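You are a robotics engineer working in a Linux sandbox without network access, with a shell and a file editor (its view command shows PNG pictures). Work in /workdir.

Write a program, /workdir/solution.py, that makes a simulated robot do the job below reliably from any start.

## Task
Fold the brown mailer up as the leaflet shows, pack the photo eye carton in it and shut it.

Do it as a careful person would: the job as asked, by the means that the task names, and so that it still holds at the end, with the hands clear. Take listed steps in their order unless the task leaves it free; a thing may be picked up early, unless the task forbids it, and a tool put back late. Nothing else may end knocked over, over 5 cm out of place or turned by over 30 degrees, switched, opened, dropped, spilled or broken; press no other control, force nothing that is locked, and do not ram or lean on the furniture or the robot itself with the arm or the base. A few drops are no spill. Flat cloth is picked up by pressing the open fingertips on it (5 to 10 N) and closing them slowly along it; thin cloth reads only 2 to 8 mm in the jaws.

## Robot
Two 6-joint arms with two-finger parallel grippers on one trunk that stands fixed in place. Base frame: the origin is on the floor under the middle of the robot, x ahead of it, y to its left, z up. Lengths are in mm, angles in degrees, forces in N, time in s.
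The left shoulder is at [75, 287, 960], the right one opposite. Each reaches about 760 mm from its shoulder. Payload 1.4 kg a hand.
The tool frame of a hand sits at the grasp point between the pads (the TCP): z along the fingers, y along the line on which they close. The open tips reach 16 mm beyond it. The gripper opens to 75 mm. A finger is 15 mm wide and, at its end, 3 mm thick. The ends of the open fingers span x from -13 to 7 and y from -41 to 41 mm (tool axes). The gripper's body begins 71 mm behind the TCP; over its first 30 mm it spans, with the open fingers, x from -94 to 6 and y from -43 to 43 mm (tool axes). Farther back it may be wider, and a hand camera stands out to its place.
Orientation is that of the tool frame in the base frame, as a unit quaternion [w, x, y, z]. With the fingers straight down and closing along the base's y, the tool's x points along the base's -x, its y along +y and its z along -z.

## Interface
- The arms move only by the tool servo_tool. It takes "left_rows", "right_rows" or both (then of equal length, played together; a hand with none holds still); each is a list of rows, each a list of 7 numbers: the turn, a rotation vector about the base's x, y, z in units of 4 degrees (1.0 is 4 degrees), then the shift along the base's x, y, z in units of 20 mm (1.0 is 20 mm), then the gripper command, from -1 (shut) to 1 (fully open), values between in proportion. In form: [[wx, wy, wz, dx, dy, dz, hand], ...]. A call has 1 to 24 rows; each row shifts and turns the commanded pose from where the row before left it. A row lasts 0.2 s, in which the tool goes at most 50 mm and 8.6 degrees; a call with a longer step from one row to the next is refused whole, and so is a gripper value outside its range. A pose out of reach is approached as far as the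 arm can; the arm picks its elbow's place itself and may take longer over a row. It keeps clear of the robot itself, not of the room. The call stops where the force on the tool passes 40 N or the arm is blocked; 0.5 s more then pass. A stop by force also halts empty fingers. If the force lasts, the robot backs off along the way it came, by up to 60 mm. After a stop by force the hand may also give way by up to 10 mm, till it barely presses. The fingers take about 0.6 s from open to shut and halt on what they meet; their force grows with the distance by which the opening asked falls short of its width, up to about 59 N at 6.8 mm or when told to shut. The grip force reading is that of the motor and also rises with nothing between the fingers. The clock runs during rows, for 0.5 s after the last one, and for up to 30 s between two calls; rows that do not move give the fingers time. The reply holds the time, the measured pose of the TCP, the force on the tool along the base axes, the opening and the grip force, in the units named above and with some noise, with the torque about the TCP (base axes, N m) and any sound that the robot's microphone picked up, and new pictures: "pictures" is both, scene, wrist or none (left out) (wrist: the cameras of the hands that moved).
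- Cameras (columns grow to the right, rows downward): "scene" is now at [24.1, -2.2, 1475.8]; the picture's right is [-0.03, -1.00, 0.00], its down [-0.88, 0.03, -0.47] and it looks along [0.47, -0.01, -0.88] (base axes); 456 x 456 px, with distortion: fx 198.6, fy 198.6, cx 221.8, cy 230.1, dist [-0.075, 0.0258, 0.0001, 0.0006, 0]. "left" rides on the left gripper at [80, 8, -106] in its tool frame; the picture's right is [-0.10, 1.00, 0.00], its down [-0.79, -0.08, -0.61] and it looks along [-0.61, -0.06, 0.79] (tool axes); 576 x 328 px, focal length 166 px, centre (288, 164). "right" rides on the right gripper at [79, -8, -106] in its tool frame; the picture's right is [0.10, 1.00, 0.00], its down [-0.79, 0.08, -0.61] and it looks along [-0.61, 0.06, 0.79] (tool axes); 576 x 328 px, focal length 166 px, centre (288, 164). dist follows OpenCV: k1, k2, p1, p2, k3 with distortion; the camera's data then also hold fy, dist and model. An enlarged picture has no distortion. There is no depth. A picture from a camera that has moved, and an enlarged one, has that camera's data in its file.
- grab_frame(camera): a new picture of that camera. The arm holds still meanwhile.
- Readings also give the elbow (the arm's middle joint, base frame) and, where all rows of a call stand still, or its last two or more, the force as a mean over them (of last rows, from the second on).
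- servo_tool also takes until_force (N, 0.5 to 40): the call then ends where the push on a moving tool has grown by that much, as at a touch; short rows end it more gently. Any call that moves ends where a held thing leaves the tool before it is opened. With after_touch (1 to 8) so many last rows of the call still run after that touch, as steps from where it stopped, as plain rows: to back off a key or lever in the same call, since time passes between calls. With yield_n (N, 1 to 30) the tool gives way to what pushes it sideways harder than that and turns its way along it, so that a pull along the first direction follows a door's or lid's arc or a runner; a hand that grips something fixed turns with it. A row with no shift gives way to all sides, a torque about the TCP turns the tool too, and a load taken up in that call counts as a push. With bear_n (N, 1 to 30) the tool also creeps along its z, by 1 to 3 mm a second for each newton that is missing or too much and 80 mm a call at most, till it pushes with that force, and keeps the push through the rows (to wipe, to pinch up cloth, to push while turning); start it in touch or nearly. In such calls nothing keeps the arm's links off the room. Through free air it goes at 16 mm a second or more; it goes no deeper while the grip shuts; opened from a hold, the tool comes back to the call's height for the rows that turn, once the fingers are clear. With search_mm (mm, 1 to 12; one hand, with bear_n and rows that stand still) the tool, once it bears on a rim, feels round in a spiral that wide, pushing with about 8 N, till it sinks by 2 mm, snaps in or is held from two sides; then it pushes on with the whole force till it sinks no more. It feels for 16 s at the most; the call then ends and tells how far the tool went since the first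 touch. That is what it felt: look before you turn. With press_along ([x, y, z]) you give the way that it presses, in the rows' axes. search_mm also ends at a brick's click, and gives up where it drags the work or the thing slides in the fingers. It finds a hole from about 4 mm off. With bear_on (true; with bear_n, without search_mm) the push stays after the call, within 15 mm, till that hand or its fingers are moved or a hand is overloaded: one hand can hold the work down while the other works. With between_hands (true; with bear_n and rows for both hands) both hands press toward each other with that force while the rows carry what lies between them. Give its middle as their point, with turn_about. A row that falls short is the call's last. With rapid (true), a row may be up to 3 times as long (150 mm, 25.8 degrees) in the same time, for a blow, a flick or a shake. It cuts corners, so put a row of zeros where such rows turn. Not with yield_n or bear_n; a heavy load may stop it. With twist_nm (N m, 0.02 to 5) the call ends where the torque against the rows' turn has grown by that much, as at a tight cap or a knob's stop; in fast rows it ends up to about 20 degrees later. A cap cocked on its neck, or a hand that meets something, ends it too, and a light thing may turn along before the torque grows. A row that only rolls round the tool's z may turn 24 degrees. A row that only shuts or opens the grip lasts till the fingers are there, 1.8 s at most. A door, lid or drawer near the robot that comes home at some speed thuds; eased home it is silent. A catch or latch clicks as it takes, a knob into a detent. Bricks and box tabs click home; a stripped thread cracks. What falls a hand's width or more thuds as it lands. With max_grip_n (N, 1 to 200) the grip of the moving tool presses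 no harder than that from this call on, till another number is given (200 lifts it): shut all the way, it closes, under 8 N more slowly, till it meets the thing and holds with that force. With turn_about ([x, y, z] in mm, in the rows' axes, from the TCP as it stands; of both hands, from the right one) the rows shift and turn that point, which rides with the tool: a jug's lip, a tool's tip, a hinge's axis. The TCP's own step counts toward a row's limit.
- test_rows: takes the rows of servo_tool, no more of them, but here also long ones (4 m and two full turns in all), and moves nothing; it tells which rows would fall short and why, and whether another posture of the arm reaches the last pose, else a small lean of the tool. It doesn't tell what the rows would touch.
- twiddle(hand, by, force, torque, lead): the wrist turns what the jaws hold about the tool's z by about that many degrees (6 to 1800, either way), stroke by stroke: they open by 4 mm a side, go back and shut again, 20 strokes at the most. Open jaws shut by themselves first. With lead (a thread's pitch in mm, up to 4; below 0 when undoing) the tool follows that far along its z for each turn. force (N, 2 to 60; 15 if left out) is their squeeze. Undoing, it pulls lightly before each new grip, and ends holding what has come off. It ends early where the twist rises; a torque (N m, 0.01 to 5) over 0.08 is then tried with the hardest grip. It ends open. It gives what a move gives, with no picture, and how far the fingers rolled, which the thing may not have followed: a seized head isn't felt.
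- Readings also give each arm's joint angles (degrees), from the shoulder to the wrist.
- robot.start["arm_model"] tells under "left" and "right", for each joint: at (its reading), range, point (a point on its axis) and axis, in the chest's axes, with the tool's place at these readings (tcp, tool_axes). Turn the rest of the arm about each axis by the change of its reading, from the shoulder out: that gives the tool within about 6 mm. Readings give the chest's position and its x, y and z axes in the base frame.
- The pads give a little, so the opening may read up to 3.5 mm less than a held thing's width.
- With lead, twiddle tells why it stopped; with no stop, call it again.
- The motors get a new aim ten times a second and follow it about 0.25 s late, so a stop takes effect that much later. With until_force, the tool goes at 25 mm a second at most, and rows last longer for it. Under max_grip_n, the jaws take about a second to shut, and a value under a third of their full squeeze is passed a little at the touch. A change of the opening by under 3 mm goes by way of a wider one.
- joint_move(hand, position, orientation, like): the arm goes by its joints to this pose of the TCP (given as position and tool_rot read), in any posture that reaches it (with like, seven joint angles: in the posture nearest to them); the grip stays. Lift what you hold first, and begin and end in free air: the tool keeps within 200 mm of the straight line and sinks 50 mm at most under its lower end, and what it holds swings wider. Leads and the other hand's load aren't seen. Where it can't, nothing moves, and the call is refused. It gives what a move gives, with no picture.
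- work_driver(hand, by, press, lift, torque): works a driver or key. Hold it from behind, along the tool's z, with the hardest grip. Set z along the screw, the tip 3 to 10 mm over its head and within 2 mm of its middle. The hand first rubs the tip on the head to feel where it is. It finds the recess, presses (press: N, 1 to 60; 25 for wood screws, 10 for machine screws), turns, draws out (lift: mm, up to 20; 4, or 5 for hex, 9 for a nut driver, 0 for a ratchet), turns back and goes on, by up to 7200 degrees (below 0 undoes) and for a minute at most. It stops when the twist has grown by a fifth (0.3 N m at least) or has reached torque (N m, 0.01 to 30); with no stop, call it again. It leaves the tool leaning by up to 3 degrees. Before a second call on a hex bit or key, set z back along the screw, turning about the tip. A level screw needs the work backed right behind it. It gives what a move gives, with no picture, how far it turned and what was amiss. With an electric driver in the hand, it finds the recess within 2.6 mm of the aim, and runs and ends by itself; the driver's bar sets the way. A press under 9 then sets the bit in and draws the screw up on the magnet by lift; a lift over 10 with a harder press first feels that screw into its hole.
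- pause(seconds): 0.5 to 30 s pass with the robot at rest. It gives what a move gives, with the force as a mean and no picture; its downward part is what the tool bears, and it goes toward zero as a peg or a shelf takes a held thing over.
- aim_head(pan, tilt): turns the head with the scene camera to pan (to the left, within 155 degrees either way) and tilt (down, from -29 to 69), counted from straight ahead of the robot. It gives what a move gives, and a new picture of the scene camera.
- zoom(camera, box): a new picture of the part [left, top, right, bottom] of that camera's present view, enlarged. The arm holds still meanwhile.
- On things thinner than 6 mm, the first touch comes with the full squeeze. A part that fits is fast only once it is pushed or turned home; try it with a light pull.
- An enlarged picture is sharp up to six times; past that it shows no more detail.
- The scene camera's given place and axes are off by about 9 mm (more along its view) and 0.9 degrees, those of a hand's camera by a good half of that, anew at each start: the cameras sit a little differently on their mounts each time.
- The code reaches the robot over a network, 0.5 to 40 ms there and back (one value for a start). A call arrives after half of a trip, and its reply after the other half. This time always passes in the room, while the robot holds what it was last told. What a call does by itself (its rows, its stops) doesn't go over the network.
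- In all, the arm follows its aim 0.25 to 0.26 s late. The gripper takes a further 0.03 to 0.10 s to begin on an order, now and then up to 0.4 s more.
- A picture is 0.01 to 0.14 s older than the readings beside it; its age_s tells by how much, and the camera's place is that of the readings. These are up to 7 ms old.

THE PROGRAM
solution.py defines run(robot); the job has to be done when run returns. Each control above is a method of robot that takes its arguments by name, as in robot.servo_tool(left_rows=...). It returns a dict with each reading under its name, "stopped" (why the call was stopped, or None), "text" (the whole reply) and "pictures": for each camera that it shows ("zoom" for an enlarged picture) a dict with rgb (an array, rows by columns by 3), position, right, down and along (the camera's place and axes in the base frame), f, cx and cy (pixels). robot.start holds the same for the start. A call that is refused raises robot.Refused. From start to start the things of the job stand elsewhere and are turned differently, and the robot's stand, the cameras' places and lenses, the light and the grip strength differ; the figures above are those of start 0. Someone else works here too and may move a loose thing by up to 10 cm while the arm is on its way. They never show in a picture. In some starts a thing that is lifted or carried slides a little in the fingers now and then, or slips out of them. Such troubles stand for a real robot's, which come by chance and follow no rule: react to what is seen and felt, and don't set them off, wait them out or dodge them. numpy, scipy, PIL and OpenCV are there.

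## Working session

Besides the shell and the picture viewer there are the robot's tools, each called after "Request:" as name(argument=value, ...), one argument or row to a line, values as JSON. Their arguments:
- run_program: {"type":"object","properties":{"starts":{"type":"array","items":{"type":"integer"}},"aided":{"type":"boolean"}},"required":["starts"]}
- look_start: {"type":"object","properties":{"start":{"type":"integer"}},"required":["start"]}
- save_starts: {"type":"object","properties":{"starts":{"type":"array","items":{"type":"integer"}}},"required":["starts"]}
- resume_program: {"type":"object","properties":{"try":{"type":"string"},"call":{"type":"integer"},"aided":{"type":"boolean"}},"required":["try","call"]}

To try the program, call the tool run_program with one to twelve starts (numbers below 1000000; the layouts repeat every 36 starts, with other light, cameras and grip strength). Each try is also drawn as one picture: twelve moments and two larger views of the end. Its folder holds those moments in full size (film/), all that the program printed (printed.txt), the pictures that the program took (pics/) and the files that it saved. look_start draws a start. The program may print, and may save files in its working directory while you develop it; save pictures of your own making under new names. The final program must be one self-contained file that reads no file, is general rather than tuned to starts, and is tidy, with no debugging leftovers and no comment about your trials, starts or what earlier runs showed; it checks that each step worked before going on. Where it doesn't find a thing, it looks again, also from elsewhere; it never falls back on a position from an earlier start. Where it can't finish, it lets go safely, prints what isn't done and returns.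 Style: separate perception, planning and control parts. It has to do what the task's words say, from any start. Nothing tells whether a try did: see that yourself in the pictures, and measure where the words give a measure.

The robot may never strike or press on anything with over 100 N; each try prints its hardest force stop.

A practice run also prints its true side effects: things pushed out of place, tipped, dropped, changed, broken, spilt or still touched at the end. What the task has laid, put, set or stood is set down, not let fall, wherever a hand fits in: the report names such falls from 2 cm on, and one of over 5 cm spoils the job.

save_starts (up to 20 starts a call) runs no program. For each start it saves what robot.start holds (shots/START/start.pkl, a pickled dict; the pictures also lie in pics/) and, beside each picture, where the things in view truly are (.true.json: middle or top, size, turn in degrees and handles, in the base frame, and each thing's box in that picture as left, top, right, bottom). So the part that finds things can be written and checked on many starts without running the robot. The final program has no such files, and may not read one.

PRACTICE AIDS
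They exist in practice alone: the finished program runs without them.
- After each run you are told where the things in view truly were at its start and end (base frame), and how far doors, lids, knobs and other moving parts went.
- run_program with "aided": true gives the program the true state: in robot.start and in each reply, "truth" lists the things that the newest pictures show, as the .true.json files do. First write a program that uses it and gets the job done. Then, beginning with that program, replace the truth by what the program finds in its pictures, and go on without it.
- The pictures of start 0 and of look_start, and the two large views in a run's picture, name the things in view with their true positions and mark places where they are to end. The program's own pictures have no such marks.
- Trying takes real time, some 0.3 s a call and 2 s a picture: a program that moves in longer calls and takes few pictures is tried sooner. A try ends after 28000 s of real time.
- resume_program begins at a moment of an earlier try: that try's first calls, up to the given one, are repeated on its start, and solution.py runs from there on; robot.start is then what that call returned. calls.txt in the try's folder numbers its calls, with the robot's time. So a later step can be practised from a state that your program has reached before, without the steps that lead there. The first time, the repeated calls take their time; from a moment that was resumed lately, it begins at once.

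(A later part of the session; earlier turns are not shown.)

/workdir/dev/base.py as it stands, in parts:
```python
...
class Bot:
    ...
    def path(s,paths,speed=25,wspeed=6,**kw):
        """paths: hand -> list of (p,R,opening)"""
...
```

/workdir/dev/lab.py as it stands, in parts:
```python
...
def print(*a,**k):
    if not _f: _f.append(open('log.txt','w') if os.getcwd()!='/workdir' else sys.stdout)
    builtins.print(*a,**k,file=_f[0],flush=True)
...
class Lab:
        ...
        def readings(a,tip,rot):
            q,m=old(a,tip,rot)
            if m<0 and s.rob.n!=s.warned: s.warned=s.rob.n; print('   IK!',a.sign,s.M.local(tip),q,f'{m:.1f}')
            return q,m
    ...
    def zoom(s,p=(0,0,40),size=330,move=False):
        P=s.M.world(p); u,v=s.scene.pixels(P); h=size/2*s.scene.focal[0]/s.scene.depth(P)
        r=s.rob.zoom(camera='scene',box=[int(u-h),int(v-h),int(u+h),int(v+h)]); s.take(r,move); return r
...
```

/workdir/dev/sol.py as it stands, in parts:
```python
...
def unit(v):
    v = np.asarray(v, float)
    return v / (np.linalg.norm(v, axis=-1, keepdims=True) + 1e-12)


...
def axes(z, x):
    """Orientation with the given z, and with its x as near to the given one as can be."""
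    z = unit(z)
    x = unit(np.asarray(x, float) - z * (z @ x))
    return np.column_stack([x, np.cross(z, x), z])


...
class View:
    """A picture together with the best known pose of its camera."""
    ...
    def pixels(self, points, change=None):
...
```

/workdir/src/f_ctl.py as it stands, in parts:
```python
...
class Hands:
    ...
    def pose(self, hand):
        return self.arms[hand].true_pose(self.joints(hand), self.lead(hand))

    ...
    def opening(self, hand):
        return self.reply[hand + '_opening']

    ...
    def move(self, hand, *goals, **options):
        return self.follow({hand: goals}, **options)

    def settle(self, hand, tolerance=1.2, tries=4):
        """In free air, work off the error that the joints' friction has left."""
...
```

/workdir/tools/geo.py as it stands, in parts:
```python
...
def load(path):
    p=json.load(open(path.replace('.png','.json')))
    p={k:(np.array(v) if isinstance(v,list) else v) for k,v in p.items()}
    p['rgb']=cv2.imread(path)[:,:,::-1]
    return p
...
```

View /workdir/v/a.png

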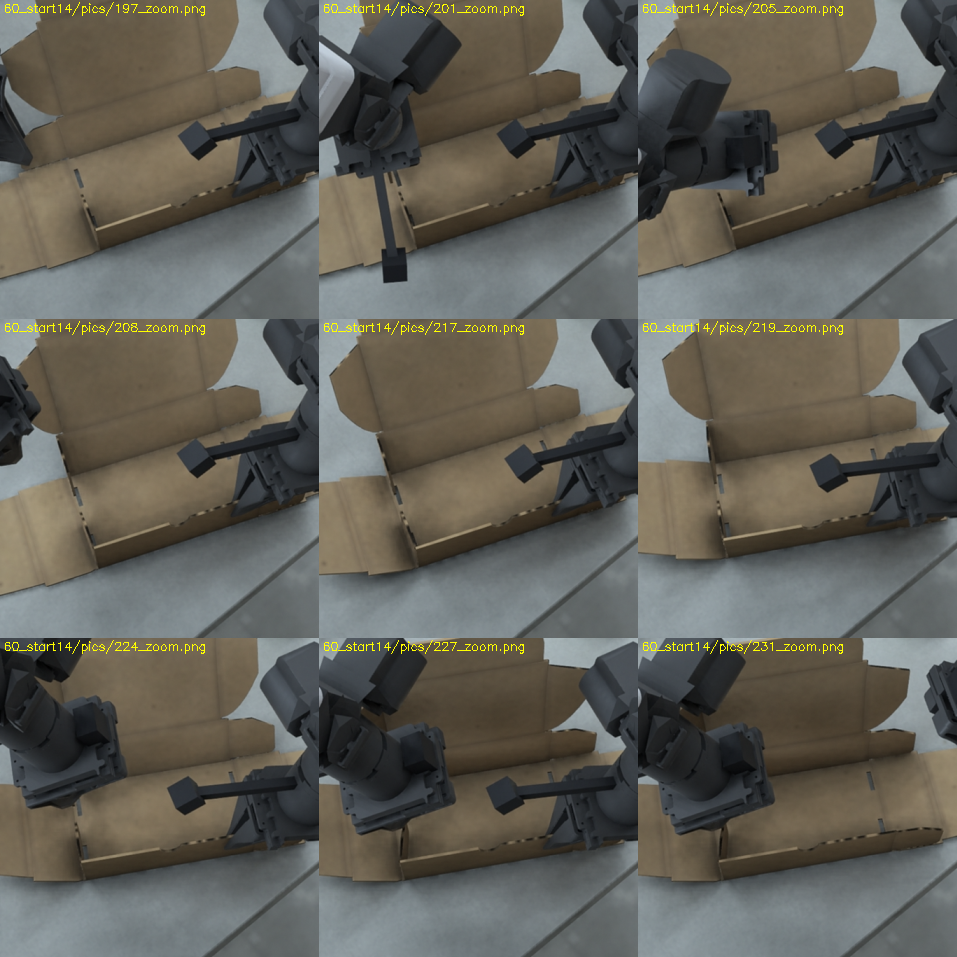

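```bash
cd /workdir; ls runs/060_start14/pics | tail -12 | tr '\n' ' '; cat > solution.py <<'E'
import sys; sys.path.insert(0,'/workdir/dev')
from job import *
def run(robot):
    L=Lab(robot,'060',186); H=L.H; h='right'; out=[]
    p=vec(330,-200,1000); view=unit(p-L.scene.position)
    for k,(z,x,o) in enumerate((((1,-.2,-.35),(0,-1,0),3),((1,-.2,-.35),(0,0,-1),3),((1,-.2,-.35),(0,-1,-1),75))):
        z=vec(*z); p=vec(470,-200,950); view=unit(p-unit(z)*60-L.scene.position); z=unit(z-view*(z@view)); s=np.cross(view,z)
        R=axes(z,[-s,view,view-s][k]); print(H.arms[h].readings(p,R))
        H.move(h,Goal(p,R,o),speed=35); H.settle(h,1)
        u,v=L.scene.pixels(p-z*60); r=L.rob.zoom(camera='scene',box=[int(u-33),int(v-33),int(u+33),int(v+33)])
        out.append((r['pictures']['zoom'],H.pose(h),H.opening(h)))
    pickle.dump(out,open('hand.pkl','wb'))
E
```

```text
208_zoom.json 208_zoom.png 217_zoom.json 217_zoom.png 219_zoom.json 219_zoom.png 224_zoom.json 224_zoom.png 227_zoom.json 227_zoom.png 231_zoom.json 231_zoom.png 
```

Request:
resume_program(
  try="runs/060_start14",
  call=186,
  aided=true,
)

```text
start 14: the program ran to its end; ended at 283 s after 7 calls; force stops 2, the hardest at 50 N; side effects: mailer left back ear is still touched; picture: runs/061_start14/film.png
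truly, at the start (base frame, mm): brown mailer middle [382.0, 86.0, 731.0], turned -81.0 degrees; photo eye carton middle [549.0, -175.0, 743.0], turned 117.0 degrees; brown mailer inside top [386.0, 86.0, 733.0], turned -81.0 degrees; brown mailer left front ear middle [283.0, 185.0, 731.0], turned to -0.0 degrees (shut 90.0, open 0.0); brown mailer front wall middle [301.0, 72.0, 731.0], turned to 0.0 degrees (shut 90.0, open 0.0); brown mailer left outer wall middle [363.0, 204.0, 731.0], turned to -0.0 degrees (shut 90.0, open 0.0); brown mailer left wall top middle [358.0, 233.0, 731.0], turned to 0.0 degrees (shut 90.0, open 0.0); brown mailer left inner wall middle [353.0, 262.0, 731.0], turned to 0.0 degrees (shut 90.0, open 0.0); brown mailer left back ear middle [444.0, 212.0, 731.0], turned to 0.0 degrees (shut 90.0, open 0.0); brown mailer back wall middle [465.0, 99.0, 731.0], turned to -0.0 degrees (shut 90.0, open 0.0); brown mailer right front ear middle [321.0, -41.0, 731.0], turned to -0.0 degrees (shut 90.0, open 0.0); brown mailer right outer wall middle [402.0, -33.0, 731.0], turned to -0.0 degrees (shut 90.0, open 0.0); brown mailer left lid wing middle [529.0, 212.0, 731.0], turned to 0.0 degrees (shut 90.0, open 0.0); brown mailer right wall top middle [407.0, -62.0, 731.0], turned to 0.0 degrees (shut 90.0, open 0.0); brown mailer right back ear middle [482.0, -14.0, 731.0], turned to 0.0 degrees (shut 90.0, open 0.0); brown mailer lid middle [545.0, 112.0, 731.0], turned to -0.0 degrees (shut 90.0, open 0.0)
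truly, at the end (base frame, mm): brown mailer middle [369.0, 53.0, 731.0], turned -74.0 degrees; photo eye carton middle [549.0, -175.0, 743.0], turned 117.0 degrees; brown mailer inside top [372.0, 54.0, 733.0], turned -74.0 degrees; brown mailer left back ear middle [380.0, 145.0, 760.0], turned to 100.5 degrees (shut 90.0, open 0.0); brown mailer left outer wall middle [336.0, 165.0, 744.0], turned to 27.0 degrees (shut 90.0, open 0.0); brown mailer left front ear middle [296.0, 126.0, 766.0], turned to 89.0 degrees (shut 90.0, open 0.0); brown mailer right inner wall middle [418.0, -120.0, 734.0], turned to 1.2 degrees (shut 90.0, open 0.0); brown mailer left wall top middle [329.0, 191.0, 757.0], turned to 1.3 degrees (shut 90.0, open 0.0); brown mailer left inner wall middle [322.0, 215.0, 772.0], turned to 1.3 degrees (shut 90.0, open 0.0); brown mailer left lid wing middle [401.0, 164.0, 841.0], turned to 32.3 degrees (shut 90.0, open 0.0); brown mailer right wall top middle [410.0, -92.0, 732.0], turned to 1.2 degrees (shut 90.0, open 0.0); brown mailer right outer wall middle [402.0, -63.0, 732.0], turned to 0.8 degrees (shut 90.0, open 0.0); brown mailer back wall middle [427.0, 69.0, 758.0], turned to 81.8 degrees (shut 90.0, open 0.0); brown mailer front wall middle [300.0, 33.0, 753.0], turned to 56.1 degrees (shut 90.0, open 0.0); brown mailer right front ear middle [332.0, -77.0, 752.0], turned to 0.1 degrees (shut 90.0, open 0.0); brown mailer lid middle [437.0, 72.0, 838.0], turned to 0.3 degrees (shut 90.0, open 0.0)
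truly, parts that move: brown mailer left front ear turns from 90 (shut) to 0 (open) degrees: -0 at the start, -0 to 104.9 on the way, 89 at the end; brown mailer front wall turns from 90 (shut) to 0 (open) degrees: 0 at the start, 0 to 92.4 on the way, 56.1 at the end; brown mailer left outer wall turns from 90 (shut) to 0 (open) degrees: -0 at the start, -0.1 to 27.3 on the way, 27 at the end; brown mailer left wall top turns from 90 (shut) to 0 (open) degrees: 0 at the start, 0 to 7.5 on the way, 1.3 at the end; brown mailer left inner wall turns from 90 (shut) to 0 (open) degrees: 0 at the start, 0 to 6.5 on the way, 1.3 at the end; brown mailer left back ear turns from 90 (shut) to 0 (open) degrees: 0 at the start, -0.9 to 172 on the way, 100.5 at the end; brown mailer back wall turns from 90 (shut) to 0 (open) degrees: -0 at the start, -0 to 82.7 on the way, 81.8 at the end; brown mailer right front ear turns from 90 (shut) to 0 (open) degrees: -0 at the start, -0 to 0.1 on the way, 0.1 at the end
```

```bash
cd /workdir; cat runs/061*/log.txt; cat > /tmp/h.py <<'E'
import sys; sys.path.insert(0,'/workdir/dev')
from lab import *
out=pickle.load(open(glob.glob('/workdir/runs/061*/hand.pkl')[0],'rb')); ims=[]
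for pic,(tip,R),o in out:
    v=View(pic); im=np.clip(255*(pic['rgb'][...,::-1]/255.)**.55,0,255).astype(np.uint8).copy()
    for s in (-1,1):
        for loop in ([(7,s*o/2,0),(-8,s*o/2,0),(-95,s*o/2,-87),(7,s*o/2,-87)],[(7,s*48,-87),(-94,s*48,-87),(-94,s*48,-117),(7,s*48,-117)]):
            cv2.polylines(im,[v.pixels(tip+np.array(loop)@R.T).round().astype(np.int32)],True,(0,0,255),1)
    ims.append(im)
cv2.imwrite('/workdir/v/a.png',np.hstack(ims))
E
python3 /tmp/h.py
```

```text
   IK! 1 [270.8  28.  220. ] [   7.8   68.4  139.1 -151.8   90.2   71.2] -63.8
(array([   7.8,   68.4,  139.1, -151.8,   90.2,   71.2]), np.float64(-63.81013027822573))
   #188 ! stopped in row 8 (right hand): the force on the tool passed its limit at 50 N (the readings are from after the stop); the commanded pose is now the measured one stopped in row 8 (right hand): the force on the tool passed its limit at 50 N (the readings are from after the stop); the commanded pose is now the me
   IK! 1 [270.8  28.  220. ] [  20.6   63.8  143.6 -152.2  100.6  -26.2] -64.2
(array([  20.6,   63.8,  143.6, -152.2,  100.6,  -26.2]), np.float64(-64.24804555925698))
   #190 ! stopped in row 16 (right hand): the force on the tool passed its limit at 40 N (the readings are from after the stop); the commanded pose is now the measured one stopped in row 16 (right hand): the force on the tool passed its limit at 40 N (the readings are from after the stop); the commanded pose is now the m
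   IK! 1 [270.8  28.  220. ] [  13.1   64.1  144.6 -153.1   94.6   23.2] -65.1
(array([  13.1,   64.1,  144.6, -153.1,   94.6,   23.2]), np.float64(-65.07108925344124))
   #192 ! None right hand out of reach, approached as far as the arm can: row 2 (row 2: the arm would meet the robot's body; short by 5.0 mm and 1.0 degrees)
```

View /workdir/v/a.png

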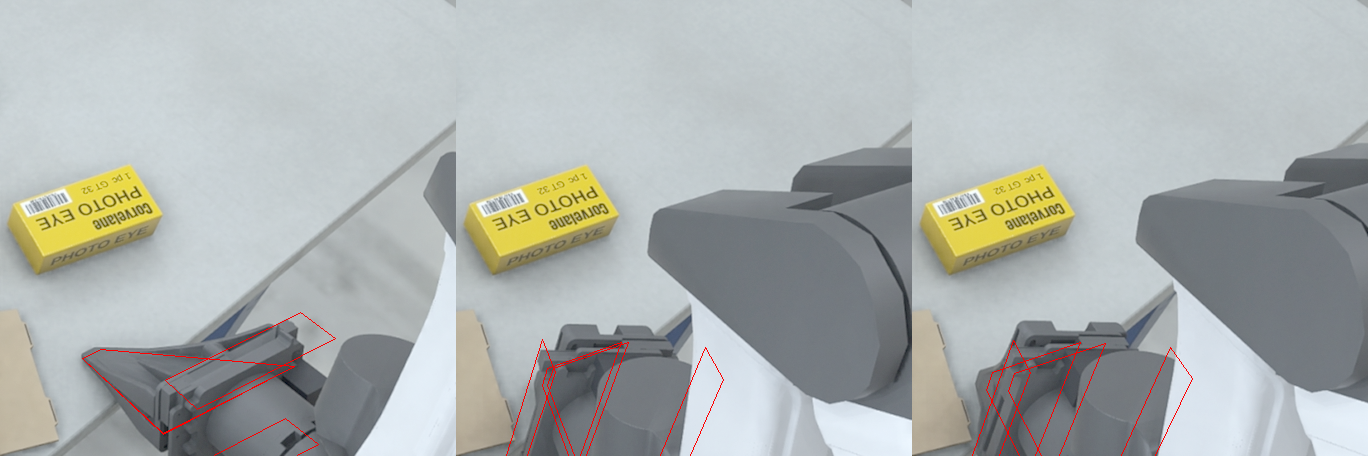

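```bash
cd /workdir; ls; wc -l src/* dev/*.py
```

```text
build.py
dev
last.sh
pics
runs
shots
show.sh
solution.py
src
start0
tools
v
REVISED LAW: unbroken crease stiff (~15Nmm/deg/180mm, breaks at ~12deg/180Nmm), broken crease SOFT k~1.44 (0.008/mm), friction ~3deg, rest~.6*(max-24)+3.5 ; lid crease stays straight when pushing lid. 134->63, 91->32 (gravity). Pitch trick works (run 050), push over works (051) but floor tips unless tip slides toward hinge.
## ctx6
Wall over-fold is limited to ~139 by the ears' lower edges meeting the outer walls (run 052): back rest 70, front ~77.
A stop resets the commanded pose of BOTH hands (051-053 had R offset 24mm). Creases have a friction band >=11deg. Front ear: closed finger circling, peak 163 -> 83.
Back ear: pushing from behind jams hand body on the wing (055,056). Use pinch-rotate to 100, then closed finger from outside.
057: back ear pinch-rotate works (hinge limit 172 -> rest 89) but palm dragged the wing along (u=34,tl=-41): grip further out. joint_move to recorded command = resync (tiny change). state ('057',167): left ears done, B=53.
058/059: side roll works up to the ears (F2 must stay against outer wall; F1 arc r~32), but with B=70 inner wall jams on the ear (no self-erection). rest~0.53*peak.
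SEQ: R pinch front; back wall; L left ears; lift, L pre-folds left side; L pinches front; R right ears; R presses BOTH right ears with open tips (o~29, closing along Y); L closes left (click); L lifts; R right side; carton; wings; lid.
   91 src/a_geom.py
  108 src/b_card.py
  142 src/c_arm.py
  117 src/d_see.py
   52 src/e_plan.py
  127 src/f_ctl.py
  131 dev/base.py
   48 dev/card.py
   64 dev/ctl.py
   37 dev/job.py
  240 dev/lab.py
   40 dev/opt.py
  637 dev/sol.py
   50 dev/vis.py
 1884 total
```

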